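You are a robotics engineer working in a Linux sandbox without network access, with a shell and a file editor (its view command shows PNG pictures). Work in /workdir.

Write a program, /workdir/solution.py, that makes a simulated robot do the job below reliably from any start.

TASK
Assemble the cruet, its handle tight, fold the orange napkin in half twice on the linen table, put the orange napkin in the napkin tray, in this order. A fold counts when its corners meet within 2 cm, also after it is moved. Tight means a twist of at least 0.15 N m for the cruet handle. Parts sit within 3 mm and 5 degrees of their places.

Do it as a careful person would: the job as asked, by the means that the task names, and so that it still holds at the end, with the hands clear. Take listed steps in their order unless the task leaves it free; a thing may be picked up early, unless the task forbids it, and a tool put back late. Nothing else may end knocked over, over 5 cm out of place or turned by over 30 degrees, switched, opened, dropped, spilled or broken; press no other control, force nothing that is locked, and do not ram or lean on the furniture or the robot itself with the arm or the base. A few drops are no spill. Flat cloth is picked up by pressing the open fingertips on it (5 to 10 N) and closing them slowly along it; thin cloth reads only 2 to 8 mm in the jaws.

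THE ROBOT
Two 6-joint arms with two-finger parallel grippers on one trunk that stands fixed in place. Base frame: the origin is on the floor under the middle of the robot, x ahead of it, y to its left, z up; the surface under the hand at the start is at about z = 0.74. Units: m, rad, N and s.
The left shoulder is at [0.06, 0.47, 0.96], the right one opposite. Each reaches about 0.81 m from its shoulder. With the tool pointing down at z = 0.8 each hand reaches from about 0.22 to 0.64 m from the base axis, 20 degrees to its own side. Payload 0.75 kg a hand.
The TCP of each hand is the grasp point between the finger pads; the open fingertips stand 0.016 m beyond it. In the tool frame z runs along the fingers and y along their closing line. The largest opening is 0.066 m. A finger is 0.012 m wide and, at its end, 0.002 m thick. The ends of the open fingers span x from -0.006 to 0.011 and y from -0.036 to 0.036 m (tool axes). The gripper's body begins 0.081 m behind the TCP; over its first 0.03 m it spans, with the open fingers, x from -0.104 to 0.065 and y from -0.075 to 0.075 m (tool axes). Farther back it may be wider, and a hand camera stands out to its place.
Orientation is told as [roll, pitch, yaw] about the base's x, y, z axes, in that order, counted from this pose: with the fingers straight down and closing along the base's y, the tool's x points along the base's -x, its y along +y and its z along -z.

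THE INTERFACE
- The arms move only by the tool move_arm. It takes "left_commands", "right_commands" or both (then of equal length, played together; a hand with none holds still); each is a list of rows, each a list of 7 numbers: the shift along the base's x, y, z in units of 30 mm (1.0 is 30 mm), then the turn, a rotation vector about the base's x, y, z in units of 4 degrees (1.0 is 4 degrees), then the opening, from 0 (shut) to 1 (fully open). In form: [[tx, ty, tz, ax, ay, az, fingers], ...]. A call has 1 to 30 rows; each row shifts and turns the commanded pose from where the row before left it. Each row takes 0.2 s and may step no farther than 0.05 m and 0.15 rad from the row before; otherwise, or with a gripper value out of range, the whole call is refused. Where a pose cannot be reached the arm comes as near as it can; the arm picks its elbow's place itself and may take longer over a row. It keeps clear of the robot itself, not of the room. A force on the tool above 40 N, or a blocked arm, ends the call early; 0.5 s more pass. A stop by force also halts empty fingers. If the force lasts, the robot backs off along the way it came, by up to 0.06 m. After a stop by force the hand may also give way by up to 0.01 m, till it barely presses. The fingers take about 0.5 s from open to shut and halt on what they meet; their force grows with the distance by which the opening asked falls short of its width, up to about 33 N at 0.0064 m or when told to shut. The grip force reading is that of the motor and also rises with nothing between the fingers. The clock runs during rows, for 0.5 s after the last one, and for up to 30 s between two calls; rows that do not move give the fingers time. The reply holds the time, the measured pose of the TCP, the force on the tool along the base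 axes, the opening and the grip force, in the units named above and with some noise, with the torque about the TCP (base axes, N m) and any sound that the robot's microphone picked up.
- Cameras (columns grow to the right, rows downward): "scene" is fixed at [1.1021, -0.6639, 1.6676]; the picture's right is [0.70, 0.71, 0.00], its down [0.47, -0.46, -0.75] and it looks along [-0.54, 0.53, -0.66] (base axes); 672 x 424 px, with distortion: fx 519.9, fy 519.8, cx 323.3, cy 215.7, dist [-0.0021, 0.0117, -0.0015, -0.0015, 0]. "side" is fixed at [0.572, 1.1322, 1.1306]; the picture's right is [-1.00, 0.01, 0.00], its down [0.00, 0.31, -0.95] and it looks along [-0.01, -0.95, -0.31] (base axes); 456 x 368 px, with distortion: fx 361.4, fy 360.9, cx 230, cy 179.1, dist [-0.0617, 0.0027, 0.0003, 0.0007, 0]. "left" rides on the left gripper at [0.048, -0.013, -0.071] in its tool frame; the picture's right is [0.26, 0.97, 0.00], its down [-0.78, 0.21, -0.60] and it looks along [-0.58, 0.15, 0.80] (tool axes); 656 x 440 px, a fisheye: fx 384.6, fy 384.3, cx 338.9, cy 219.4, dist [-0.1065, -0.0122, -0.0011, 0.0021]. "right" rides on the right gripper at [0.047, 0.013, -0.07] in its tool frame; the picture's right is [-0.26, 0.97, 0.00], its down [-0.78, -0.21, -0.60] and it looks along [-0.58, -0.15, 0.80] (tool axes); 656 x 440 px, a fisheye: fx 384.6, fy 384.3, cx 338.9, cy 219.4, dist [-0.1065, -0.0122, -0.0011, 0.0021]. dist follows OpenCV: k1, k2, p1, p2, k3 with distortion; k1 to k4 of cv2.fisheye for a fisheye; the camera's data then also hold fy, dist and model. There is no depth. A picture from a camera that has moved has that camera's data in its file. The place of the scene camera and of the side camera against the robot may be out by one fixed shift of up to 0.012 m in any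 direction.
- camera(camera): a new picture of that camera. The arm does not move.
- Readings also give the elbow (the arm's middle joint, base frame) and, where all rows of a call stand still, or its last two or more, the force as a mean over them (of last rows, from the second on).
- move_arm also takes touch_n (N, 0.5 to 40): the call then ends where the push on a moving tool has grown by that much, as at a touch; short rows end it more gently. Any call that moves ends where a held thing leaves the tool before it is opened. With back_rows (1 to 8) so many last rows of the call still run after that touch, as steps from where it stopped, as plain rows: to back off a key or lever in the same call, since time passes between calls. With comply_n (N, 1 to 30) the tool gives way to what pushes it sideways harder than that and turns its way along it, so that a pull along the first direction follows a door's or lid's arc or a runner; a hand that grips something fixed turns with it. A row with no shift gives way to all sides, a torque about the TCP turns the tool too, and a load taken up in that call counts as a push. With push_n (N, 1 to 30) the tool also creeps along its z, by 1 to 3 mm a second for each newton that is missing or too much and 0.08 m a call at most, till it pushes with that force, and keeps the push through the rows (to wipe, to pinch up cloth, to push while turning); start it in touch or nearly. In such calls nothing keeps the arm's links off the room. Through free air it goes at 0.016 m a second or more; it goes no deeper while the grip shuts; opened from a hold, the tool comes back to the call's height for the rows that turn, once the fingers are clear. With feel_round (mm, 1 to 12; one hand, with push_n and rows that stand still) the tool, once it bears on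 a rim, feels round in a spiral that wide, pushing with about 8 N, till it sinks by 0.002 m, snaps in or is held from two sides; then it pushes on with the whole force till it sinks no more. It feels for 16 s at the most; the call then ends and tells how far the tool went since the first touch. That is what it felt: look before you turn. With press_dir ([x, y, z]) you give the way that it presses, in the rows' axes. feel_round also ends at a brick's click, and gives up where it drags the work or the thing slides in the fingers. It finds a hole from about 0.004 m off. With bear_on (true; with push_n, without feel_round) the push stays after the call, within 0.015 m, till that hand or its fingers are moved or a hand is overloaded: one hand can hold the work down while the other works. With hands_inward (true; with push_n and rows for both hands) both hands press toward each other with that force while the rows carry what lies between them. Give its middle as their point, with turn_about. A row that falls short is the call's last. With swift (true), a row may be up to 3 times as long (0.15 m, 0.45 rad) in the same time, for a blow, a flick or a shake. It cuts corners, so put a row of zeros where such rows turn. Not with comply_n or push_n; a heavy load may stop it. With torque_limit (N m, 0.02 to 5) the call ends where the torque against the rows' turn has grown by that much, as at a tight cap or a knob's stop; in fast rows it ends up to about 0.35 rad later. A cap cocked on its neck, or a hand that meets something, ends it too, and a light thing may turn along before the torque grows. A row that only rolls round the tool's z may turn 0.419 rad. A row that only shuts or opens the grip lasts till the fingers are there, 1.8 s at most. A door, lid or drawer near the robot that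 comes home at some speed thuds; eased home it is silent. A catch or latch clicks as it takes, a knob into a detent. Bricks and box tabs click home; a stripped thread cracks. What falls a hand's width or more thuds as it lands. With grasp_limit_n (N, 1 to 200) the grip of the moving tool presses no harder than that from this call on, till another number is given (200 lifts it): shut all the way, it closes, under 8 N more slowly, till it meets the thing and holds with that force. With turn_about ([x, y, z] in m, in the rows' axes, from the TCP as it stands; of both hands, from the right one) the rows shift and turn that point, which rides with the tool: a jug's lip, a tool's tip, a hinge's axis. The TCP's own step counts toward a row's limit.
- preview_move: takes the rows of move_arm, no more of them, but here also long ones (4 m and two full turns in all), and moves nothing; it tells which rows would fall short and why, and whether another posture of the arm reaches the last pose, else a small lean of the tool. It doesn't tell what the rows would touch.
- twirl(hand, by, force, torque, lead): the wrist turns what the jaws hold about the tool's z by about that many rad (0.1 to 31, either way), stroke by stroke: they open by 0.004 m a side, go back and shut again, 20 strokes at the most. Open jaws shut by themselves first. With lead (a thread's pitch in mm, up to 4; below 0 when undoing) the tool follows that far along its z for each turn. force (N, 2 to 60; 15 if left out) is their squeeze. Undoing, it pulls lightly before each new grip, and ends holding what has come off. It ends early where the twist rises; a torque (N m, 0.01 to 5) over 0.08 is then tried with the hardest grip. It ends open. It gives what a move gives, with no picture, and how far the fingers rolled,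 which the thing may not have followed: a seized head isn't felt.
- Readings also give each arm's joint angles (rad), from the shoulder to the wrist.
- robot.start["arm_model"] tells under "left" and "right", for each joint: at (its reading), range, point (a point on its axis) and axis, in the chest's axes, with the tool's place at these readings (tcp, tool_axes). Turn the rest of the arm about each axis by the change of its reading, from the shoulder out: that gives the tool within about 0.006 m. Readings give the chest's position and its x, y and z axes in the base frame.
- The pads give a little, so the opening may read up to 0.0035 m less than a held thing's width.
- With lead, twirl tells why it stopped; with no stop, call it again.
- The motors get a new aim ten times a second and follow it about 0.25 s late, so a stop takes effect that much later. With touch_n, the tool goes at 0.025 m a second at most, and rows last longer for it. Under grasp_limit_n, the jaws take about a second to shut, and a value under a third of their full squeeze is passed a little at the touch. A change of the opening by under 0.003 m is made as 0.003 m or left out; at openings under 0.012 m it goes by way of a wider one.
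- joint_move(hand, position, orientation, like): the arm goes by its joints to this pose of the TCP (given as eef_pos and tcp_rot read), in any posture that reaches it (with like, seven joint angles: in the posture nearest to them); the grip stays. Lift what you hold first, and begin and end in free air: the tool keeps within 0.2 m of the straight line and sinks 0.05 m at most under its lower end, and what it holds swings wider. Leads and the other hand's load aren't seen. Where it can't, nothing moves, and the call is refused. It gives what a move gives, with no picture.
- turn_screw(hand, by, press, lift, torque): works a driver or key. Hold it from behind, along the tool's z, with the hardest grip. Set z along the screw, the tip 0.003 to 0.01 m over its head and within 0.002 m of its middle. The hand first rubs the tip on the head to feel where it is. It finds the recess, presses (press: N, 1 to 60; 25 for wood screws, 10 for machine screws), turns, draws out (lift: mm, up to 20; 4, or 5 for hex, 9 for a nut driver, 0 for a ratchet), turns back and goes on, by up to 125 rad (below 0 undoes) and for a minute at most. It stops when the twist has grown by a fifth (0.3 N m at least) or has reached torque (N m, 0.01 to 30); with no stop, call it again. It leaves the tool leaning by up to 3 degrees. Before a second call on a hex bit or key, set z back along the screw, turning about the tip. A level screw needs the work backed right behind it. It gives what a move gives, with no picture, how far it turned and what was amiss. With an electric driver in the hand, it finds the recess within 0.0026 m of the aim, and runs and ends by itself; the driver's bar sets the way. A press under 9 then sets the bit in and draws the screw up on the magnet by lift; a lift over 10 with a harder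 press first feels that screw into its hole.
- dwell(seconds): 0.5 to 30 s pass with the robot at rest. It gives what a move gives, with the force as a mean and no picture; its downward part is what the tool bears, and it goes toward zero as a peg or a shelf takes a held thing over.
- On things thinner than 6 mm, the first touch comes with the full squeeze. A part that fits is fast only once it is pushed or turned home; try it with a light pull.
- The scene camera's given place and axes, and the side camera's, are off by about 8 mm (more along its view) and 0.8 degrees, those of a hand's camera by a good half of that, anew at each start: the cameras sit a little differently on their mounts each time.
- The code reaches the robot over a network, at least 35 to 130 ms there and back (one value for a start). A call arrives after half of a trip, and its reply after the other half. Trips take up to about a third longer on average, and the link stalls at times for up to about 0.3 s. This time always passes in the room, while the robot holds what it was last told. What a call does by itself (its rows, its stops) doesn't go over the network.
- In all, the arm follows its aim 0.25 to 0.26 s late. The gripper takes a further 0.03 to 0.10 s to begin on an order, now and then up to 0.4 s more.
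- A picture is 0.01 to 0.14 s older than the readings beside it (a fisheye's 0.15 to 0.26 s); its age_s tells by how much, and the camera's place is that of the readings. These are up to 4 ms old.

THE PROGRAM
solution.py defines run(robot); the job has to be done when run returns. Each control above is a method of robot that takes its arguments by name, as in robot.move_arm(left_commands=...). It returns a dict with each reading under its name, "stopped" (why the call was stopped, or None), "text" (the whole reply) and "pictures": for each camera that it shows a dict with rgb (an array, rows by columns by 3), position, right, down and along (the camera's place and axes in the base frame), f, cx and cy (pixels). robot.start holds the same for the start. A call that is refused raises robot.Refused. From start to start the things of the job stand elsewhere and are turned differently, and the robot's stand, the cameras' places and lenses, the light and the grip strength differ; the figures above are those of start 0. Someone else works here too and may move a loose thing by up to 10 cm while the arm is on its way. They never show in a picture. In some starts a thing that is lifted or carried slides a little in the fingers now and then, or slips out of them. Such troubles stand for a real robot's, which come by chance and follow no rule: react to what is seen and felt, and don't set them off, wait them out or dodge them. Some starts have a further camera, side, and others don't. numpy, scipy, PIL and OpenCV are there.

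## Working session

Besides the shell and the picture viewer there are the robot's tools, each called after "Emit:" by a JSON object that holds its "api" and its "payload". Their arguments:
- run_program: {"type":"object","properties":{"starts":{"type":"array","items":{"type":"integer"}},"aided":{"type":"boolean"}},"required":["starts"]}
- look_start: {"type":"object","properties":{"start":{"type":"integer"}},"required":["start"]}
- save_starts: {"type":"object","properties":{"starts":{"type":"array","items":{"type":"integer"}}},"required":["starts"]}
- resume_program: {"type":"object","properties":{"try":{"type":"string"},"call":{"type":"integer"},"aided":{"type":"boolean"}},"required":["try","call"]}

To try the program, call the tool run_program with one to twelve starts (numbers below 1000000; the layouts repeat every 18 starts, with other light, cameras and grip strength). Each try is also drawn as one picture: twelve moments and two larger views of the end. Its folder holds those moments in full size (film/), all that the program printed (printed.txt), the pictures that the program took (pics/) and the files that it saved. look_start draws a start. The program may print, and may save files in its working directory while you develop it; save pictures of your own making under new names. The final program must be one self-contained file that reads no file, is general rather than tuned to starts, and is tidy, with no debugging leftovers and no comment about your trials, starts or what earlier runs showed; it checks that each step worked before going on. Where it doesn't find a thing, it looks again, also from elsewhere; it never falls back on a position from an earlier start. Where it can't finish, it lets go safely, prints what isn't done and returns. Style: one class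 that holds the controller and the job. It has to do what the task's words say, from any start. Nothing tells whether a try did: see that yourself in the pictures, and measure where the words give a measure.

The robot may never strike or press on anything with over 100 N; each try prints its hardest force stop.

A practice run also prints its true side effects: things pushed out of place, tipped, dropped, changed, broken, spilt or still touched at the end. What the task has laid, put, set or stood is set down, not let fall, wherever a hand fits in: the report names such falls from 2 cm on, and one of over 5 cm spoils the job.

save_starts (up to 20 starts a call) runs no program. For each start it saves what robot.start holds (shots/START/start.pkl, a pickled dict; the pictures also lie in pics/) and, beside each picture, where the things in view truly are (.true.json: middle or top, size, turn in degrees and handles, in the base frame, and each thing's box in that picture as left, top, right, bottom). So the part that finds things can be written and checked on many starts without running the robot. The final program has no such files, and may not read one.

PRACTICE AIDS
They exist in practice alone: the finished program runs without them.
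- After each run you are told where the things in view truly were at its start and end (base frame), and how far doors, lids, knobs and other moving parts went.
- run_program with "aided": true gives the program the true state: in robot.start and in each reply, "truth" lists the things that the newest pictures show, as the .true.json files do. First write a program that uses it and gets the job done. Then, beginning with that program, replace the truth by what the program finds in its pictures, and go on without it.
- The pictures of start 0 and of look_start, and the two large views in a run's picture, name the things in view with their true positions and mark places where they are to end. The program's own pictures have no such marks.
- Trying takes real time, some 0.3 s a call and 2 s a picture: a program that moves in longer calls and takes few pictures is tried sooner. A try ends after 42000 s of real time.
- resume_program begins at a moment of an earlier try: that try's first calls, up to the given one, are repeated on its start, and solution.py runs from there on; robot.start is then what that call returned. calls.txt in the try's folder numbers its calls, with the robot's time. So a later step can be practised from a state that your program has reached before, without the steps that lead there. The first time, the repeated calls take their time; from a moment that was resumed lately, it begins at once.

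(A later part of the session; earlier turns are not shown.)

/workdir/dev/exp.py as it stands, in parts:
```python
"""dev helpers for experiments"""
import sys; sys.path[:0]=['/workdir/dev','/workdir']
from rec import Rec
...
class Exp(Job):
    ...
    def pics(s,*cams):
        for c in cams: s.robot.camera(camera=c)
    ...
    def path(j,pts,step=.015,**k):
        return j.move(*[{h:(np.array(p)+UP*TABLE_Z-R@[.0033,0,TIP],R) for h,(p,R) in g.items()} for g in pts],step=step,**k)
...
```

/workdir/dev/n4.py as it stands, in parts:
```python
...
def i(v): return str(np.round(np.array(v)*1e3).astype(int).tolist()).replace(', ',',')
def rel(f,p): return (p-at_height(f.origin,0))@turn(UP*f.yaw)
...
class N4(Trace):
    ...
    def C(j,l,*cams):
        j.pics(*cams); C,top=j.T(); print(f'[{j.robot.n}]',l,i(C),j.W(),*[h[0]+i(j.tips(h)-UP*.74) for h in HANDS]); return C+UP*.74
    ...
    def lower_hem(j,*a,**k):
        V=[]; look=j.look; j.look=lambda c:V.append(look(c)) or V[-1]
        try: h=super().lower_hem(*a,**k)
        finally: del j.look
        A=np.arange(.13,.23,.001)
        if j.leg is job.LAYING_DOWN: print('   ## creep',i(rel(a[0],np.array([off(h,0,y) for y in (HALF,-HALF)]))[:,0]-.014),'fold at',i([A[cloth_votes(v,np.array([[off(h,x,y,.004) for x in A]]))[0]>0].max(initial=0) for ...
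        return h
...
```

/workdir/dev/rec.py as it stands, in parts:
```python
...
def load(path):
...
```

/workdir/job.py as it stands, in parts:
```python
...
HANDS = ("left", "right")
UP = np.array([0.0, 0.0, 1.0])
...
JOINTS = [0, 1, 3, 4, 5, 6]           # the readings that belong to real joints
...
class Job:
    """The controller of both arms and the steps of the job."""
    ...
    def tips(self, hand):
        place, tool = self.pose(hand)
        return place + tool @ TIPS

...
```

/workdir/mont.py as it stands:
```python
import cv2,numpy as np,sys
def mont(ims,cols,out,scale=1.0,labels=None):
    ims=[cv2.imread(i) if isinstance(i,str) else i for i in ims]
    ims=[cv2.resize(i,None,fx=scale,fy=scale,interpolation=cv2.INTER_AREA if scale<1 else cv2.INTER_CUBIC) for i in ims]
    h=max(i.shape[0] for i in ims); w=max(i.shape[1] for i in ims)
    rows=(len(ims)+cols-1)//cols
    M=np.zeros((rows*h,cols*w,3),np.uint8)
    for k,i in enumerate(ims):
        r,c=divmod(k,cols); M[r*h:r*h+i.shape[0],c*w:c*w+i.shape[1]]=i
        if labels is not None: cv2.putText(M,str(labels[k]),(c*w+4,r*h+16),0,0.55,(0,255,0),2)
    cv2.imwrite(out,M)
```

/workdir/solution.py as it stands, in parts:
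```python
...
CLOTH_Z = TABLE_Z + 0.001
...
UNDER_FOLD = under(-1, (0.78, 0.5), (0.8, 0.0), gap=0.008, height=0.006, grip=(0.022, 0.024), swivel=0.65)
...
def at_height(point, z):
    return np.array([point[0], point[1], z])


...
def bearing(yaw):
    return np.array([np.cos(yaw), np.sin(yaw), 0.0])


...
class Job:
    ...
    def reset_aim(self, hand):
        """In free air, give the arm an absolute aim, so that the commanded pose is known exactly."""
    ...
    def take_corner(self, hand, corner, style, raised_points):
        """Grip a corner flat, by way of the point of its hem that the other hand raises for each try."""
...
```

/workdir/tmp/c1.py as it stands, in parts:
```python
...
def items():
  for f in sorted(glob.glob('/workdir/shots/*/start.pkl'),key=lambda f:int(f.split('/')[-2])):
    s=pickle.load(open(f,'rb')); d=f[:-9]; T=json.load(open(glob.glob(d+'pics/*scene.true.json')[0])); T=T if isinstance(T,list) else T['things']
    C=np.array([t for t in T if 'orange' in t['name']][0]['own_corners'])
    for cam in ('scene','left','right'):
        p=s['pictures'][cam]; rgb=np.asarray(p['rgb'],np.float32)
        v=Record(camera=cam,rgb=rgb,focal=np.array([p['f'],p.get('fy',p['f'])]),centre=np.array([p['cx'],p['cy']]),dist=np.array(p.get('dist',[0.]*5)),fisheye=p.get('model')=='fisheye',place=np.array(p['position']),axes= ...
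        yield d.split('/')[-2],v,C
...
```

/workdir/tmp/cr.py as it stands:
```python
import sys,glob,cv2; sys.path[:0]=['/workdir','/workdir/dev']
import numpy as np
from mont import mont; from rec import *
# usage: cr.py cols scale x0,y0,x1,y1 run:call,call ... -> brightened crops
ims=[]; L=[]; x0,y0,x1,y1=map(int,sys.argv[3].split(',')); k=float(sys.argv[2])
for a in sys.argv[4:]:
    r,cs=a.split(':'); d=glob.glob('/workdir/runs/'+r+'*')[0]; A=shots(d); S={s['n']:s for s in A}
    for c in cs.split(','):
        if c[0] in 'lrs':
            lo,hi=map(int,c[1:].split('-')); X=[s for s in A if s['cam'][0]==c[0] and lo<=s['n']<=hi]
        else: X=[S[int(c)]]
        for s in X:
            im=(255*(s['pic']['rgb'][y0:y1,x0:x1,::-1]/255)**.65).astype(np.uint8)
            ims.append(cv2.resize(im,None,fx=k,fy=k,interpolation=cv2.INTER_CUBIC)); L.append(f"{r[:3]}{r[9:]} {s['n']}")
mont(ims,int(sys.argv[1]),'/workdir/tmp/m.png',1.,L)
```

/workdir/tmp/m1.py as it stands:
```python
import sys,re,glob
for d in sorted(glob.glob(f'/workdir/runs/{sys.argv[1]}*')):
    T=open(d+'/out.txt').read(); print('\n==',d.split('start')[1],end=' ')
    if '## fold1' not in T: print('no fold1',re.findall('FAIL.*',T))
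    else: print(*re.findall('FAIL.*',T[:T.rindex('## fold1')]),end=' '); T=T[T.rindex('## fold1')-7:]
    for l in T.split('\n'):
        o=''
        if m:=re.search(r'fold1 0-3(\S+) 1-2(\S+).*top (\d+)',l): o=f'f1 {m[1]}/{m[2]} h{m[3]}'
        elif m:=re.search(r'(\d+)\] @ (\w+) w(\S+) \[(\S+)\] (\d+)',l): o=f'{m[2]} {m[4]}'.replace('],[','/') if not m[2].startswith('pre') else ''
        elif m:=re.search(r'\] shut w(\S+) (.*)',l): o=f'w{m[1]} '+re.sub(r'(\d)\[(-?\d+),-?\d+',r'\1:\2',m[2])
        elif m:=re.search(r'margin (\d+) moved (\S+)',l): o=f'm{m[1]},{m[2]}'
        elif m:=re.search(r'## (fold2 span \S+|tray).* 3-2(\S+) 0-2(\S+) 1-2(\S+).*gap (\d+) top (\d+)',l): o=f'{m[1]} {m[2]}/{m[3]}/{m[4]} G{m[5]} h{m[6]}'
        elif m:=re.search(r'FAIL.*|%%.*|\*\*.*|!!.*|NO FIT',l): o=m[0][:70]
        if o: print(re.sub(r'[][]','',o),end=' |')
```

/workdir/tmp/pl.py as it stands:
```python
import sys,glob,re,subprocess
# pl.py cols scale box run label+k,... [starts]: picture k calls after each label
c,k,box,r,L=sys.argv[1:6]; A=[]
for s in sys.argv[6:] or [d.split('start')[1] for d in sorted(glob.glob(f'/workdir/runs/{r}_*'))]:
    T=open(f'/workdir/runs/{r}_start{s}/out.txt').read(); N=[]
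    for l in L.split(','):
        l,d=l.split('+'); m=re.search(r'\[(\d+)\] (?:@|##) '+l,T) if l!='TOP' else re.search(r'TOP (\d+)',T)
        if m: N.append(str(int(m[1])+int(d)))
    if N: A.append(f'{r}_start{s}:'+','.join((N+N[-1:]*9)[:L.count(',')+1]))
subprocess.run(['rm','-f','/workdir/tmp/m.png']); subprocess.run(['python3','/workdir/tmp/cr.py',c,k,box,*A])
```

```bash
cd /workdir && cat dev/exp.py | head -60; cat > tmp/y1.py <<'E'
import sys; sys.path[:0]=['/workdir/dev']
from n4 import *
class Y(N4):
    def assemble_cruet(j): pass
    def put_away(j): pass
    def slip_under(j,hand,corner,style,*a):
        if style is not job.UNDER_FOLD: return super().slip_under(hand,corner,style,*a)
        print('entry',i(a[0]),'left at',i(rel(corner,j.tips('left')-UP*.74)))
        def move(*g,**k):
            for x in g:
                Job.move(j,x,**k)
                if k or x is g[-1]: print(f'[{j.robot.n}] @ prer'); j.pics('right')
        j.move=move; Job.slip_under(j,hand,corner,style,*a); del j.move
    def regrip_fold(j,*a): raise SystemExit
def run(robot):
    try: Y(robot).run()
    except SystemExit: pass
E
cp tmp/y1.py solution.py
```

```text
"""dev helpers for experiments"""
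import sys; sys.path[:0]=['/workdir/dev','/workdir']
from rec import Rec
import pickle,glob
from job import *
np.set_printoptions(precision=3,suppress=True,linewidth=200)
def leaning(hand,p,closing,lean):
    """closing: yaw of closing line (0 = along y); lean about the closing line, + = fingers point along +x of that yaw"""
    return turn(UP*closing)@turn([0,-lean,0])@FINGERS_DOWN
class Exp(Job):
    def __init__(s,robot,state=None):
        sys.stdout=open('out.txt','w',buffering=1)
        if state and robot.start['t']>0:
            s.robot=Rec(robot); d=pickle.load(open(glob.glob('/workdir/runs/'+state+'.pkl')[0],'rb')); s.robot.n=d.pop('n'); vars(s).update(d)
        else: super().__init__(Rec(robot))
    def save(s,tag):
        pickle.dump(dict({k:v for k,v in vars(s).items() if k not in('robot','sightings','bites','insets') and not callable(v)},n=s.robot.n,sightings=[]),open(f'{tag}.pkl','wb')); print('SAVED',tag,'call',s.robot.n)
    def calibrate_arms(s):
        r=super().calibrate_arms(); print('calib',r,*[np.degrees(a.read.rest-a.true.rest).round(1) for a in s.arms.values()],[(v.camera[0],len(n)) for v,n,_ in s.sightings]); return r
    def sh(s,l,hands=HANDS):
        r=s.reading
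        print(f'[{s.robot.n}]',l,'t',r['t'],r['stopped'] or '',*[f"{h[0].upper()} {s.pose(h)[0]} F{r[h+'_wrist_force']} w{r[h+'_grip_width']} g{r[h+'_grasp_force']}" for h in hands],
              *[x for x in r['text'].split('\n') if not x.startswith(('left_','right_','chest','t:','left joints allow','right joints allow','stopped'))])
    def pics(s,*cams):
        for c in cams: s.robot.camera(camera=c)
    def nap(s,l=''):
        s.robot.camera(camera='scene'); t=s.robot.true('orange napkin')
        print('   napkin',l,(np.array(t['own_corners'])*1000-[0,0,740]).round().astype(int).tolist(),{k:v for k,v in t.items() if k not in('name','box','corners','own_corners','centre')})
        return np.array(t['own_corners'])
    def pinch0(j,goals,w=.04,n=7):
        H=list(goals)
        def at(z): return {h:(at_height(p,TABLE_Z+z)-R[:,2]*TIP,R) for h,(p,R) in goals.items()}
        for h in H: j.arms[h].opening=w
        j.move(at(.12),at(.04)); j.move(at(.006),step=.008)
        j.stay(H,8,push_n=n); j.sh('push',H); j.pics(*H)
        rows=[[0]*6+[x/OPENING] for x in np.linspace(w,0,8)]+[[0]*7]*2
        j.reading=j.robot.move_arm(push_n=n,**{h+'_commands':rows for h in H})
        for h in H: j.arms[h].opening=0; j.arms[h].aim=j.read_pose(h)
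        j.sh('shut',H); j.pics(*H)
    def tips(j,goals,step=.015):
        j.move({h:(np.array(p)+UP*TABLE_Z-R@[.0033,0,TIP],R) for h,(p,R) in goals.items()},step=step)
    def pinch1(j,goals,w=.044,n=7,shift=None,k=5):
        H=list(goals)
        for h in H: j.arms[h].opening=w
        j.tips({h:(at_height(p,.06),R) for h,(p,R) in goals.items()},.035); j.tips({h:(at_height(p,.005),R) for h,(p,R) in goals.items()},.01)
        j.stay(H,6,push_n=n); j.sh('push',H); j.pics(*H)
        rows={h+'_commands':[[*((shift or {}).get(h,np.zeros(3))/k/.03),0,0,0,x/OPENING] for x in np.linspace(w,0,k+1)[1:]]+[[0]*7]*2 for h in H}
        j.reading=j.robot.move_arm(push_n=n,**rows)
        for h in H: j.arms[h].opening=0; j.arms[h].aim=j.read_pose(h)
        j.sh('shut',H); j.pics(*H)
    def path(j,pts,step=.015,**k):
        return j.move(*[{h:(np.array(p)+UP*TABLE_Z-R@[.0033,0,TIP],R) for h,(p,R) in g.items()} for g in pts],step=step,**k)
    def tip(j,h):
        p,R=j.pose(h); return p+R@[.0033,0,TIP]-UP*TABLE_Z
    def spin(j,c,r=.1,a0=0,a1=np.pi/2,c1=None):
        c1=c if c1 is None else c1
        def at(a,z):
            g={}
            for h in HANDS:
                p=c+(c1-c)*(a-a0)/(a1-a0)+SIDE[h]*r*bearing(a+np.pi/2); d=p-[.06,.47*SIDE[h],0]
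```

Emit:
{"api": "run_program", "payload": {"starts": [121,99], "aided": true}}

```text
start 121: the program ran to its end; ended at 217 s after 168 calls; force stops 0; side effects: dinner napkin is still touched; picture: runs/242_start121/film.png
truly, at the start (base frame, m): salt pot middle [0.355, -0.272, 0.775], turned -90.0 degrees; pepper pot middle [0.355, -0.342, 0.775], turned -90.0 degrees; oregano pot middle [0.433, -0.45, 0.775], turned -90.0 degrees; mustard pot middle [0.352, -0.418, 0.775], turned -90.0 degrees; cruet column middle [0.5, -0.45, 0.771], turned -90.0 degrees; cruet handle middle [0.55, -0.42, 0.764], turned -90.0 degrees; orange napkin middle [0.399, -0.019, 0.741], its own corners [[0.197, 0.131, 0.741], [0.252, -0.22, 0.741], [0.599, -0.165, 0.741], [0.546, 0.177, 0.741]], 98% lying open; linen table top [0.545, -0.02, 0.74], turned -90.0 degrees; napkin tray top [0.445, 0.32, 0.745], turned -90.0 degrees; cruet stand middle [0.489, -0.324, 0.783], turned -90.0 degrees; cruet tray middle [0.445, -0.36, 0.746], turned -90.0 degrees; napkin tray middle [0.445, 0.32, 0.755], turned -90.0 degrees
truly, at the end (base frame, m): salt pot middle [0.355, -0.272, 0.775], turned -90.0 degrees; pepper pot middle [0.355, -0.342, 0.775], turned -90.0 degrees; oregano pot middle [0.433, -0.45, 0.775], turned -90.0 degrees; mustard pot middle [0.352, -0.418, 0.775], turned -90.0 degrees; cruet column middle [0.5, -0.45, 0.771], turned -90.0 degrees; cruet handle middle [0.55, -0.42, 0.764], turned -90.0 degrees; orange napkin middle [0.511, -0.05, 0.75], its own corners [[0.342, -0.031, 0.778], [0.629, -0.192, 0.742], [0.628, -0.199, 0.741], [0.342, -0.031, 0.776]], 44% lying open; linen table top [0.545, -0.02, 0.74], turned -90.0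 degrees; napkin tray top [0.445, 0.32, 0.745], turned -90.0 degrees; napkin tray middle [0.445, 0.32, 0.755], turned -90.0 degrees; cruet stand middle [0.489, -0.324, 0.783], turned -90.0 degrees; cruet tray middle [0.445, -0.36, 0.746], turned -90.0 degrees

start 99: the program ran to its end; ended at 219 s after 157 calls; force stops 0; side effects: dinner napkin is still touched; picture: runs/242_start99/film.png
truly, at the start (base frame, m): salt pot middle [0.355, -0.272, 0.775], turned -90.0 degrees; pepper pot middle [0.355, -0.342, 0.775], turned -90.0 degrees; oregano pot middle [0.433, -0.45, 0.775], turned -90.0 degrees; mustard pot middle [0.352, -0.418, 0.775], turned -90.0 degrees; cruet column middle [0.5, -0.45, 0.771], turned -90.0 degrees; cruet handle middle [0.55, -0.42, 0.764], turned -90.0 degrees; orange napkin middle [0.502, -0.036, 0.741], its own corners [[0.314, 0.132, 0.741], [0.338, -0.223, 0.741], [0.688, -0.199, 0.741], [0.666, 0.147, 0.741]], 97% lying open; linen table top [0.545, -0.02, 0.74], turned -90.0 degrees; napkin tray top [0.445, 0.32, 0.745], turned -90.0 degrees; cruet tray middle [0.445, -0.36, 0.746], turned -90.0 degrees; cruet stand middle [0.489, -0.324, 0.783], turned -90.0 degrees; napkin tray middle [0.445, 0.32, 0.755], turned -90.0 degrees
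truly, at the end (base frame, m): salt pot middle [0.355, -0.272, 0.775], turned -90.0 degrees; pepper pot middle [0.355, -0.342, 0.775], turned -90.0 degrees; oregano pot middle [0.433, -0.45, 0.775], turned -90.0 degrees; mustard pot middle [0.352, -0.418, 0.775], turned -90.0 degrees; cruet column middle [0.5, -0.45, 0.771], turned -90.0 degrees; cruet handle middle [0.55, -0.42, 0.764], turned -90.0 degrees; orange napkin middle [0.5, -0.045, 0.751], its own corners [[0.332, -0.005, 0.769], [0.614, -0.188, 0.742], [0.614, -0.196, 0.741], [0.332, -0.009, 0.771]], 43% lying open; linen table top [0.545, -0.02, 0.74], turned -90.0 degrees; napkin tray top [0.445, 0.32, 0.745], turned -90.0 degrees; napkin tray middle [0.445, 0.32, 0.755], turned -90.0 degrees; cruet stand middle [0.489, -0.324, 0.783], turned -90.0 degrees; cruet tray middle [0.445, -0.36, 0.746], turned -90.0 degrees
```

```bash
cd /workdir && cp job.py solution.py; python3 tmp/m1.py 242; echo; grep -h "creep\|entry" runs/242_*/out.txt; grep -A14 "%% K" runs/242_start121/out.txt;  python3 tmp/pl.py 5 0.48 0,0,656,440 242 prer+-2,prer+1,prer+3,prer+5,prer+7
```

```text
== 121  f1 -4,-5/4,0 h10 |flat -6,-5,1/-11,-1,1 |w400,26 r  |m20,0 |w20,26 l  |%% K 29,19 |free 3,24,1/-1,27,1 |m26,0 |w20,20 r 0:-1,-38 3:-1,-36 |
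== 99  f1 3,-1/4,3 h11 |flat -4,-1,2/-5,-5,1 |w405,65 r  |m22,0 |w22,22 l  |%% K 39,28 |free -2,33,2/-7,28,1 |m22,0 |w22,22 r 0:-8,-31 3:-5,-33 |
   ## creep [-5,-11] fold at [163,177] tips [27,160] [32,-157]
entry 119 left at [18,129,58]
   ## creep [-13,-13] fold at [179,182] tips [35,150] [34,-156]
entry 123 left at [20,134,60]
%% K [29,19]
[151] @ free w[20,605] [[3,24,1],[-1,27,1]] 36
SAVED free call 151
[155] fit 1.08 moved [-4,0] 25 true 0[4,0] 3[-1,3]
entry 119 left at [18,129,58]
[157] @ prer
[159] @ prer
[161] @ prer
[163] @ prer
[165] margin 26 moved 0 tip [22,25,9] 0[15,-5,27] 3[13,-6,28]
[167] shut w[20,20] r 0[-1,0,-38] 3[-1,1,-36]
```

View /workdir/tmp/m.png

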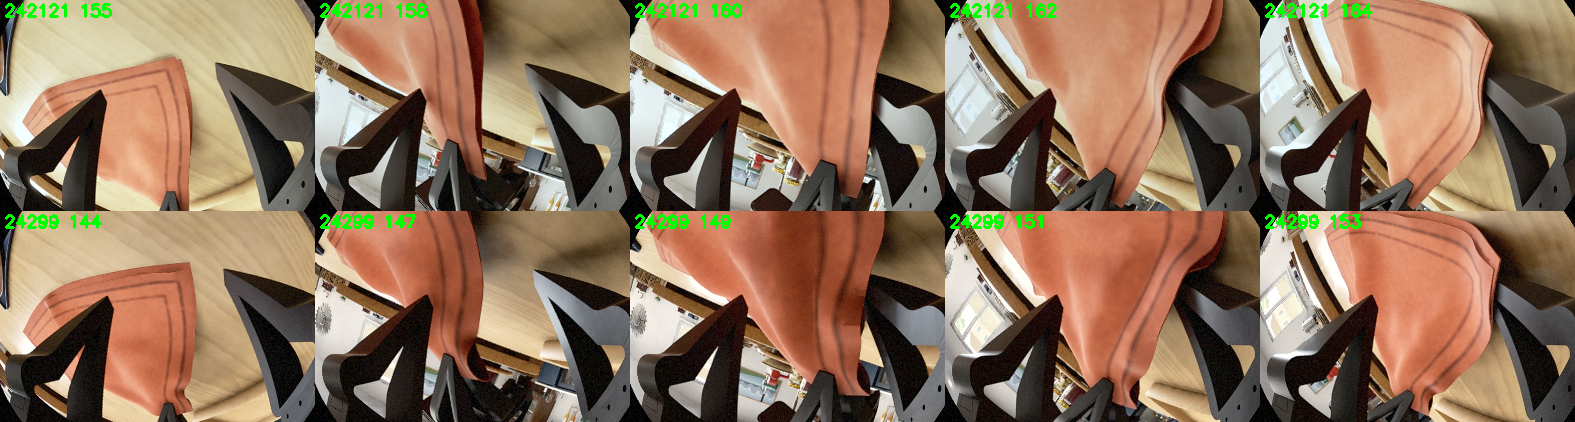

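```bash
cd /workdir && sed -i 's/\[:,0\]-.014)/[:,0]-.009)/' dev/n4.py && cat dev/rec.py; cat > tmp/y2.py <<'E'
import sys; sys.path[:0]=['/workdir/dev','/workdir/tmp']
from y1 import *
def run(robot):
    j=Y(robot,'242_start121/free'); j.robot.n=354; j.reading=robot.start
    j.reading=j.robot.dwell(seconds=.5)
    j.arms['right'].opening=.066; j.reset_aim('right'); C=j.C('at','left','right')
    pair=Record(origin=at_height(C[3],CLOTH_Z),yaw=j.args[0].yaw); top=j.tips('left')
    print('left',i(rel(pair,top-UP*.74)))
    try: j.take_corner('right',pair,UNDER_FOLD,[top-.02*bearing(pair.yaw)])
    except Missed as e: print(e)
E
cp tmp/y2.py solution.py
```

```text
"""dev-only recorder around robot"""
import pickle, time, numpy as np
class Rec:
    def __init__(s,robot):
        s._r=robot; s.start=robot.start; s.Refused=robot.Refused; s.f=open('log.pkl','wb'); s.n=0
        s.truth=robot.start.get('truth'); s._d(('start',{},robot.start))
    def _d(s,x):
        pickle.dump(x,s.f); s.f.flush()
    def note(s,k,v=None): s._d(('note',{'k':k},v))
    def true(s,name):
        for t in s.truth or []:
            if t['name']==name and 'centre' in t: return t
    def __getattr__(s,name):
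        fn=getattr(s._r,name)
        def call(**kw):
            r=fn(**kw); s.n+=1
            if r.get('truth'): s.truth=r['truth']
            q={k:v for k,v in r.items() if k!='arm_model'}; q['n']=s.n
            if q.get('pictures'):
                import cv2
                q['pictures']={c:dict(p,rgb=cv2.imencode('.png',p['rgb'])[1]) for c,p in q['pictures'].items()}
            s._d((name,kw,q)); return r
        return call
def load(path):
    import cv2,glob,os
    if isinstance(path,int): path=glob.glob(f'/workdir/runs/{path:03d}_*')[0]
    out=[]
    with open(os.path.join(path,'log.pkl'),'rb') as f:
        while True:
            try: x=pickle.load(f)
            except Exception: break
            if x[0]!='note':
                for p in (x[2].get('pictures') or {}).values():
                    if p['rgb'].ndim<3: p['rgb']=cv2.imdecode(p['rgb'],1)
            out.append(x)
    return out
def shots(path,cam=None):
    """(picture, last readings, truth, call number, camera)"""
    last=None; out=[]
    for name,kw,r in load(path):
        if name=='note': continue
        if 't' in r and 'right_eef_pos' in r: last=r
        for c,p in (r.get('pictures') or {}).items():
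            if cam is None or c==cam: out.append(dict(pic=p,read=last,truth=r.get('truth'),n=r.get('n',0),cam=c))
    return out
```

Emit:
{"api": "resume_program", "payload": {"try": "241_start121", "call": 353, "aided": true}}

```text
start 121: the program crashed; ended at 601 s after 0 calls; force stops 0; side effects: dinner napkin is still touched; picture: runs/243_start121/film.png
truly, at the start (base frame, m): salt pot middle [0.355, -0.272, 0.775], turned -90.0 degrees; pepper pot middle [0.355, -0.342, 0.775], turned -90.0 degrees; oregano pot middle [0.433, -0.45, 0.775], turned -90.0 degrees; mustard pot middle [0.352, -0.418, 0.775], turned -90.0 degrees; cruet column middle [0.5, -0.45, 0.771], turned -90.0 degrees; cruet handle middle [0.55, -0.42, 0.764], turned -90.0 degrees; orange napkin middle [0.399, -0.019, 0.741], its own corners [[0.197, 0.131, 0.741], [0.252, -0.22, 0.741], [0.599, -0.165, 0.741], [0.546, 0.177, 0.741]], 98% lying open; linen table top [0.545, -0.02, 0.74], turned -90.0 degrees; napkin tray top [0.445, 0.32, 0.745], turned -90.0 degrees; cruet stand middle [0.489, -0.324, 0.783], turned -90.0 degrees; cruet tray middle [0.445, -0.36, 0.746], turned -90.0 degrees; napkin tray middle [0.445, 0.32, 0.755], turned -90.0 degrees
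truly, at the end (base frame, m): salt pot middle [0.517, -0.364, 0.787], turned -149.0 degrees; pepper pot middle [0.519, -0.298, 0.787], turned -112.0 degrees; oregano pot middle [0.453, -0.295, 0.787], turned -103.0 degrees; mustard pot middle [0.451, -0.362, 0.787], turned -62.0 degrees; cruet column middle [0.485, -0.329, 0.783], turned -100.0 degrees; cruet handle middle [0.485, -0.33, 0.831], turned -55.0 degrees; orange napkin middle [0.514, -0.043, 0.75], its own corners [[0.336, 0.01, 0.742], [0.607, -0.203, 0.742], [0.606, -0.209, 0.741], [0.331, 0.015, 0.741]], 45% lying open; linen table top [0.545, -0.02, 0.74], turned -90.0 degrees; napkin tray top [0.445, 0.32, 0.745], turned -90.0 degrees; napkin tray middle [0.445, 0.32, 0.755], turned -90.0 degrees; cruet stand middle [0.485, -0.33, 0.783], turned -92.0 degrees; cruet tray middle [0.446, -0.36, 0.746], turned -90.0 degrees
Traceback (most recent call last):
  File "solution.py", line 4, in run
    j=Y(robot,'242_start121/free'); j.robot.n=354; j.reading=robot.start
      ^
NameError: name 'Y' is not defined. Did you mean: 'Y1'?
```

```bash
cd /workdir && cp tmp/y1.py tmp/zz1.py && sed -i 's/from y1/from zz1/' tmp/y2.py && cp tmp/y2.py solution.py && python3 -c "
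import runpy; d=runpy.run_path('solution.py'); print(d['Y'])"; ls runs/242_start121/*.pkl
```

```text
<class 'zz1.Y'>
runs/242_start121/cruet.pkl
runs/242_start121/fold1.pkl
runs/242_start121/free.pkl
runs/242_start121/hang.pkl
runs/242_start121/log.pkl
runs/242_start121/take.pkl
runs/242_start121/two.pkl
```

Emit:
{"api": "resume_program", "payload": {"try": "241_start121", "call": 353, "aided": true}}

```text
start 121: the program ran to its end; ended at 622 s after 21 calls; force stops 0; side effects: dinner napkin is still touched; picture: runs/244_start121/film.png
truly, at the start (base frame, m): salt pot middle [0.355, -0.272, 0.775], turned -90.0 degrees; pepper pot middle [0.355, -0.342, 0.775], turned -90.0 degrees; oregano pot middle [0.433, -0.45, 0.775], turned -90.0 degrees; mustard pot middle [0.352, -0.418, 0.775], turned -90.0 degrees; cruet column middle [0.5, -0.45, 0.771], turned -90.0 degrees; cruet handle middle [0.55, -0.42, 0.764], turned -90.0 degrees; orange napkin middle [0.399, -0.019, 0.741], its own corners [[0.197, 0.131, 0.741], [0.252, -0.22, 0.741], [0.599, -0.165, 0.741], [0.546, 0.177, 0.741]], 98% lying open; linen table top [0.545, -0.02, 0.74], turned -90.0 degrees; napkin tray top [0.445, 0.32, 0.745], turned -90.0 degrees; cruet stand middle [0.489, -0.324, 0.783], turned -90.0 degrees; cruet tray middle [0.445, -0.36, 0.746], turned -90.0 degrees; napkin tray middle [0.445, 0.32, 0.755], turned -90.0 degrees
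truly, at the end (base frame, m): salt pot middle [0.517, -0.364, 0.787], turned -149.0 degrees; pepper pot middle [0.519, -0.298, 0.787], turned -112.0 degrees; oregano pot middle [0.453, -0.295, 0.787], turned -103.0 degrees; mustard pot middle [0.451, -0.362, 0.787], turned -62.0 degrees; cruet column middle [0.485, -0.329, 0.783], turned -100.0 degrees; cruet handle middle [0.485, -0.33, 0.831], turned -55.0 degrees; orange napkin middle [0.515, -0.041, 0.75], its own corners [[0.339, 0.017, 0.741], [0.606, -0.203, 0.742], [0.605, -0.21, 0.741], [0.337, 0.023, 0.741]], 44% lying open; linen table top [0.545, -0.02, 0.74], turned -90.0 degrees; napkin tray top [0.445, 0.32, 0.745], turned -90.0 degrees; napkin tray middle [0.445, 0.32, 0.755], turned -90.0 degrees; cruet stand middle [0.485, -0.33, 0.783], turned -92.0 degrees; cruet tray middle [0.446, -0.36, 0.746], turned -90.0 degrees
```

```bash
cd /workdir && cat runs/244_start121/out.txt; cat tmp/cr.py;  python3 tmp/cr.py 4 0.6 0,0,656,440 244_start121:357,358,361,364,366,368,370,371
```

```text
[359] at [[336,10,2],[607,-203,2],[606,-209,1],[331,15,1]] w[18,659] l[453,70,58] r[331,-6,59]
left [61,119,58]
[361] fit 1.08 moved [-1,-1] -225 true 0[8,2] 3[1,1]
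entry 119 left at [19,134,58]
[363] @ prer
[365] @ prer
[367] @ prer
[369] @ prer
[371] margin 17 moved 0 tip [22,23,8] 0[3,9,1] 3[-3,11,1]
[373] shut w[18,0] r 
a corner of the napkin could not be gripped
import sys,glob,cv2; sys.path[:0]=['/workdir','/workdir/dev']
import numpy as np
from mont import mont; from rec import *
# usage: cr.py cols scale x0,y0,x1,y1 run:call,call ... -> brightened crops
ims=[]; L=[]; x0,y0,x1,y1=map(int,sys.argv[3].split(',')); k=float(sys.argv[2])
for a in sys.argv[4:]:
    r,cs=a.split(':'); d=glob.glob('/workdir/runs/'+r+'*')[0]; A=shots(d); S={s['n']:s for s in A}
    for c in cs.split(','):
        if c[0] in 'lrs':
            lo,hi=map(int,c[1:].split('-')); X=[s for s in A if s['cam'][0]==c[0] and lo<=s['n']<=hi]
        else: X=[S[int(c)]]
        for s in X:
            im=(255*(s['pic']['rgb'][y0:y1,x0:x1,::-1]/255)**.65).astype(np.uint8)
            ims.append(cv2.resize(im,None,fx=k,fy=k,interpolation=cv2.INTER_CUBIC)); L.append(f"{r[:3]}{r[9:]} {s['n']}")
mont(ims,int(sys.argv[1]),'/workdir/tmp/m.png',1.,L)
```

View /workdir/tmp/m.png

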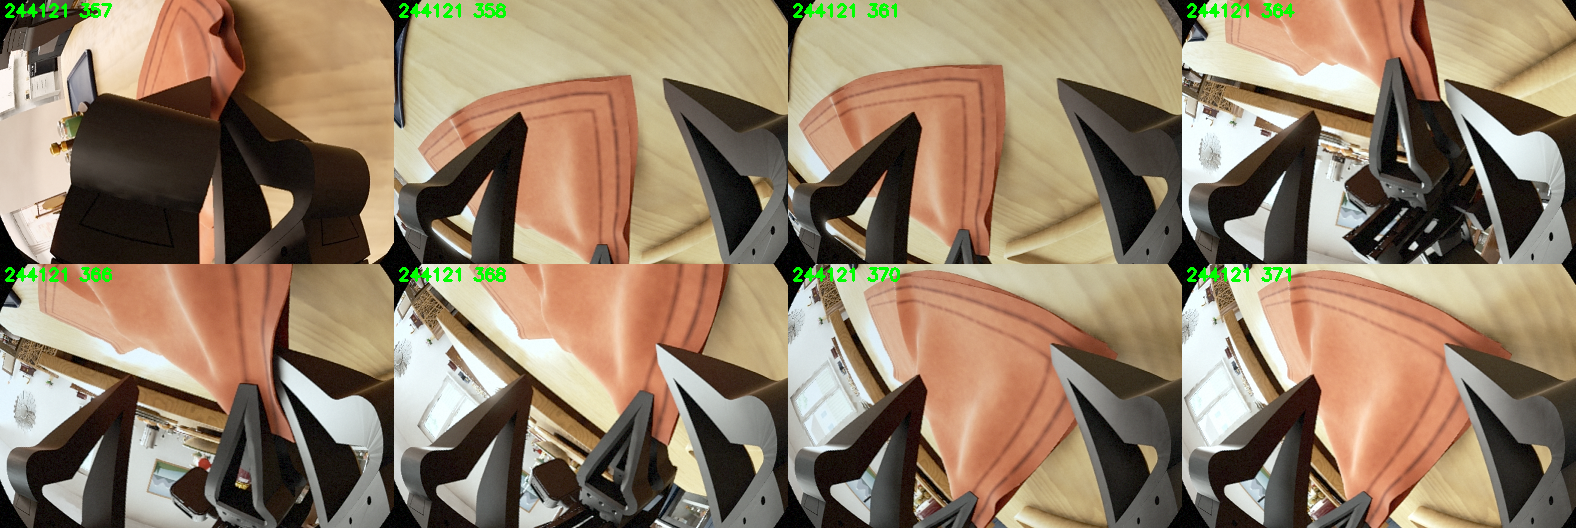

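```bash
cd /workdir && cat > tmp/q1.py <<'E'
import sys,glob,pickle; sys.path[:0]=['/workdir','/workdir/dev']
from rec import *; from job import *
np.set_printoptions(precision=3,suppress=True,linewidth=200)
for d,lo,hi in (('244_start121',360,369),('242_start121',154,163)):
  for name,kw,r in load('/workdir/runs/'+d):
    if name=='move_arm' and lo<=r['n']<=hi:
        print(r['n'],len(kw.get('right_commands',[])),r['right_eef_pos'],r['right_tcp_rot'],r['right_joint angles'],r['right_wrist_force'],'L',r['left_eef_pos'],[x for x in r['text'].split('\n') if not x.startswith(('left_','right_','chest','t:','left j'))])
E
python3 tmp/q1.py | cut -c1-330
```

```text
360 3 [0.3271, 0.0096, 0.8198] [-0.141, 0.016, 0.918] [1.112, 0.883, 0.0, 0.983, -0.14, 1.321, 0.23] [0.1, -0.3, -5.2] L [0.4589, 0.08, 0.8058] ["right joints allow a turn about the tool's z of: [2.793, -3.142]"]
362 8 [0.4181, 0.0628, 0.8446] [-0.567, -0.56, 0.686] [1.194, 1.215, 0.0, 0.424, -0.773, 1.393, 0.777] [-6.9, -18.9, 2.2] L [0.4589, 0.08, 0.8058] ["right joints allow a turn about the tool's z of: [2.269, -3.84]"]
363 4 [0.4218, 0.0694, 0.8452] [-0.536, -0.604, 0.667] [1.192, 1.222, 0.0, 0.415, -0.778, 1.356, 0.81] [-1.8, -6.0, -0.3] L [0.4589, 0.08, 0.8058] ["right joints allow a turn about the tool's z of: [2.094, -3.84]"]
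365 10 [0.4461, 0.048, 0.8123] [-0.576, -0.56, 0.705] [1.143, 1.218, 0.0, 0.534, -0.796, 1.271, 0.808] [10.9, 25.7, -7.5] L [0.4604, 0.0812, 0.8067] ["right joints allow a turn about the tool's z of: [2.269, -3.84]"]
367 6 [0.4208, 0.0367, 0.8321] [-0.73, -0.25, 0.95] [1.175, 1.223, 0.0, 0.447, -0.766, 1.47, 0.401] [7.1, 16.7, -4.0] L [0.4604, 0.0812, 0.8067] ["right joints allow a turn about the tool's z of: [2.618, -3.316]"]
369 9 [0.3745, 0.001, 0.7817] [-0.768, 0.026, 1.051] [1.225, 1.136, 0.0, 0.799, -0.756, 1.443, 0.356] [7.4, 20.0, -7.1] L [0.4604, 0.0812, 0.8067] ["right joints allow a turn about the tool's z of: [2.618, -3.316]"]
154 2 [0.3269, -0.0359, 0.8169] [-0.14, 0.021, 0.911] [1.072, 0.738, 0.0, 1.271, -0.147, 1.182, 0.218] [-8.2, -13.4, 1.4] L [0.4379, 0.0641, 0.806] ["right joints allow a turn about the tool's z of: [2.793, -3.142]"]
156 8 [0.4029, 0.0421, 0.8035] [-0.609, -0.504, 0.916] [1.196, 1.002, 0.0, 0.998, -0.866, 1.047, 0.86] [-4.6, -15.3, 4.2] L [0.438, 0.064, 0.806] ["right joints allow a turn about the tool's z of: [2.094, -3.84]"]
157 3 [0.4091, 0.0474, 0.7772] [-0.609, -0.51, 0.916] [1.19, 1.084, 0.0, 0.929, -0.874, 1.033, 0.869] [-7.4, -18.3, 5.1] L [0.438, 0.064, 0.806] ["right joints allow a turn about the tool's z of: [2.094, -3.84]"]
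159 5 [0.4371, 0.0194, 0.7776] [-0.607, -0.51, 0.913] [1.122, 1.023, 0.0, 1.051, -0.911, 0.946, 0.885] [8.2, 18.1, -7.4] L [0.438, 0.064, 0.806] ["right joints allow a turn about the tool's z of: [2.094, -3.84]"]
161 5 [0.4096, 0.005, 0.7787] [-0.752, -0.158, 1.157] [1.171, 1.028, 0.0, 1.031, -0.862, 1.124, 0.485] [-6.6, -16.5, 4.4] L [0.438, 0.064, 0.806] ["right joints allow a turn about the tool's z of: [2.443, -3.491]"]
163 6 [0.376, -0.0279, 0.7829] [-0.777, 0.023, 1.265] [1.211, 0.915, 0.0, 1.26, -0.885, 1.134, 0.4] [5.4, 14.5, -6.9] L [0.438, 0.064, 0.806] ["right joints allow a turn about the tool's z of: [2.618, -3.316]"]
```

```bash
cd /workdir; cat tmp/d9.py; cat > tmp/q2.py <<'E'
import sys,glob,pickle,re; sys.path[:0]=['/workdir','/workdir/dev']
from job import *
np.set_printoptions(precision=3,suppress=True,linewidth=200)
R=np.array([[-3.054,3.054],[-1.815,1.2217],[.035,3.107],[-3.054,3.054],[-1.83,2.199],[-3.054,3.054]])
for d in sorted(sum([glob.glob(f'/workdir/runs/{r}_*') for r in sys.argv[1:]],[])):
    T=open(d+'/out.txt').read(); marks=[(int(m[1]),m[2]) for m in re.finditer(r'\[(\d+)\] (?:@|##) (\w+)',T)]+[(int(m[2]),m[1]) for m in re.finditer(r'SAVED (\w+) call (\d+)',T)]; marks.sort()
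    f=open(d+'/log.pkl','rb'); W={}
    while True:
        try: name,kw,r=pickle.load(f)
        except Exception: break
        if name=='move_arm':
            lab=([l for n,l in marks if n<r['n']] or ['-'])[-1]
            for h in HANDS:
                if h+'_commands' not in kw: continue
                q=np.array(r[h+'_joint angles'])[JOINTS]; m=np.minimum(q-R[:,0],R[:,1]-q); k=m.argmin()
                if m[k]<.16: W[lab,h[0]+str(k)]=min(W.get((lab,h[0]+str(k)),9),m[k])
    print(d[14:],*[f'{a}:{b}={v*100:.0f}' for (a,b),v in W.items()])
E
python3 tmp/q2.py 239 240 242
```

```text
import sys; sys.path[:0]=['/workdir/dev']
import dry
from dry import *
from scipy.spatial import cKDTree
rng=np.random.default_rng(0); FP=np.vstack([rng.dirichlet([.15]*8,1500)@b for b in FINGER_BLOCKS])
BP=np.vstack([np.stack(np.meshgrid(*[np.arange(p,q+1e-6,(q-p)/np.ceil((q-p)/.008)) for p,q in zip(a,b)]),-1).reshape(-1,3) for a,b in (BB[0],BB[1],BB[4])])
def cloud(h,p): F=FP+[0,j.arms[h].opening/2,0]; return np.vstack([F,F*[1,-1,1],BP])@p[1].T+p[0]
class T(Dry):
    drop_flaps=job.Job.drop_flaps; take_crease=job.Job.take_crease; take_pair=job.Job.take_pair; regrip_fold=job.Job.regrip_fold
    save=stay=S=pics=check_lifted=check_unmoved=check_hold=settle=lower=lambda *a,**k:None
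    held_at=lambda *a:''; holds_cloth=lambda *a:True; margin=lambda *a:.024; width=lambda *a:.03
    scoop=job.Job.scoop; shut=job.Job.shut; shut_on_lower_finger=job.Job.shut_on_lower_finger
    def press(j,h,p): return p[0]+p[1]@TIPS-.007*UP
    def find_corner(j,h,c,s): j.hover(h,c,s,.06); return c.origin
    def follow(j,paths,openings=(),**k):
        for h in paths:
            if len(openings): j.arms[h].opening=openings[-1]
        Dry.follow(j,paths)
j=T(); j.taken={}; y=1.02-np.pi/2; pair=Record(origin=np.array([.302,-.038,.741]),yaw=y); fold=Record(origin=off(pair,0,.177),yaw=y)
dry.boxgap=lambda p,q:cKDTree(cloud('left',p)).query(cloud('right',q))[0].min()
j.insets=cycle(INSETS); j.grips={}; j.tag='K'; f=j.take_crease(Record(corners=[fold.origin],yaw=y)); j.tag='P'; p=j.take_pair(f); p.origin=off(p,-.012); j.tag='re'; j.regrip_fold(f,p); j.tag="flip"; j.span=.12; j.move(j.hem_poses(FAR_END,-.17,.09,.2,.42))
239_start68 cruet:l1=7 cruet:r1=3 hang:r1=4 hang:l1=11 flat:r1=4 flat:l1=9 preK:r1=11 free:r1=12 held2:l1=5
239_start80 cruet:l1=5 cruet:r1=3 take:l1=6 hang:l1=9 hang:r1=9 flat:r1=5 flat:l1=14 preK:r1=10 free:r1=10 held2:l1=2
239_start81 -:l1=13 cruet:l1=4 cruet:r1=3 take:l1=5 hang:l1=15 hang:r1=7 flat:r1=3 flat:l1=9 preK:r1=8 free:r1=2 held2:l1=6
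239_start92 -:l1=16 cruet:l1=3 cruet:r1=5 take:l1=9 hang:l1=11 hang:r1=7 flat:r1=6 preK:r1=10 held2:l1=5
239_start93 cruet:l1=2 cruet:r1=4 take:l1=15 hang:r1=4 flat:r1=5 preK:r1=9 free:r1=9 held2:l1=5
239_start94 cruet:l1=2 cruet:r1=6 hang:r1=5 hang:l1=8 flat:r1=2 flat:l1=2 preK:l1=3 preK:r1=6 held2:l1=5 held2:r1=11
240_start100 cruet:l1=3 cruet:r1=5 take:l1=9 hang:r1=3 hang:l1=13 flat:r1=5 preK:r1=11 free:r1=13 held2:l1=5
240_start80 cruet:l1=3 cruet:r1=7 take:l1=5 hang:r1=7 flat:r1=5 flat:l1=16 preK:r1=10 free:r1=2 held2:l1=3 fold2:r1=14
240_start94 cruet:l1=2 cruet:r1=6 hang:r1=4 flat:r1=2 preK:r1=7 free:r1=0 held2:l1=3
240_start95 cruet:l1=5 cruet:r1=7 take:l1=10 hang:r1=6 flat:r1=6 flat:l1=15 preK:r1=9 free:r1=7 held2:l1=4
240_start96 cruet:l1=5 cruet:r1=5 take:l1=16 hang:r1=10 flat:r1=3 preK:r1=9 free:r1=2 held2:l1=5
240_start97 -:l1=10 cruet:l1=2 cruet:r1=7 hang:r1=5 flat:r1=3 flat:l1=15 preK:r1=8 free:r1=2 prer:r1=14 held2:l1=3 fold2:r1=15
240_start98 -:l1=10 cruet:l1=6 cruet:r1=4 take:l1=5 hang:r1=6 flat:r1=4 preK:r1=10 free:r1=2 held2:l1=4 held2:r1=9
240_start99 -:l1=11 cruet:l1=3 cruet:r1=5 take:l1=5 hang:r1=5 flat:r1=6 flat:l1=13 preK:r1=8 free:r1=1 held2:l1=6
242_start121 cruet:l1=5 cruet:r1=2 take:l1=13 hang:r1=5 flat:r1=6 preK:r1=9 free:r1=14
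242_start99 -:l1=13 cruet:l1=3 cruet:r1=3 take:l1=6 hang:l1=16 hang:r1=7 flat:r1=3 flat:l1=11 preK:r1=8 free:r1=1 prer:r1=11
```

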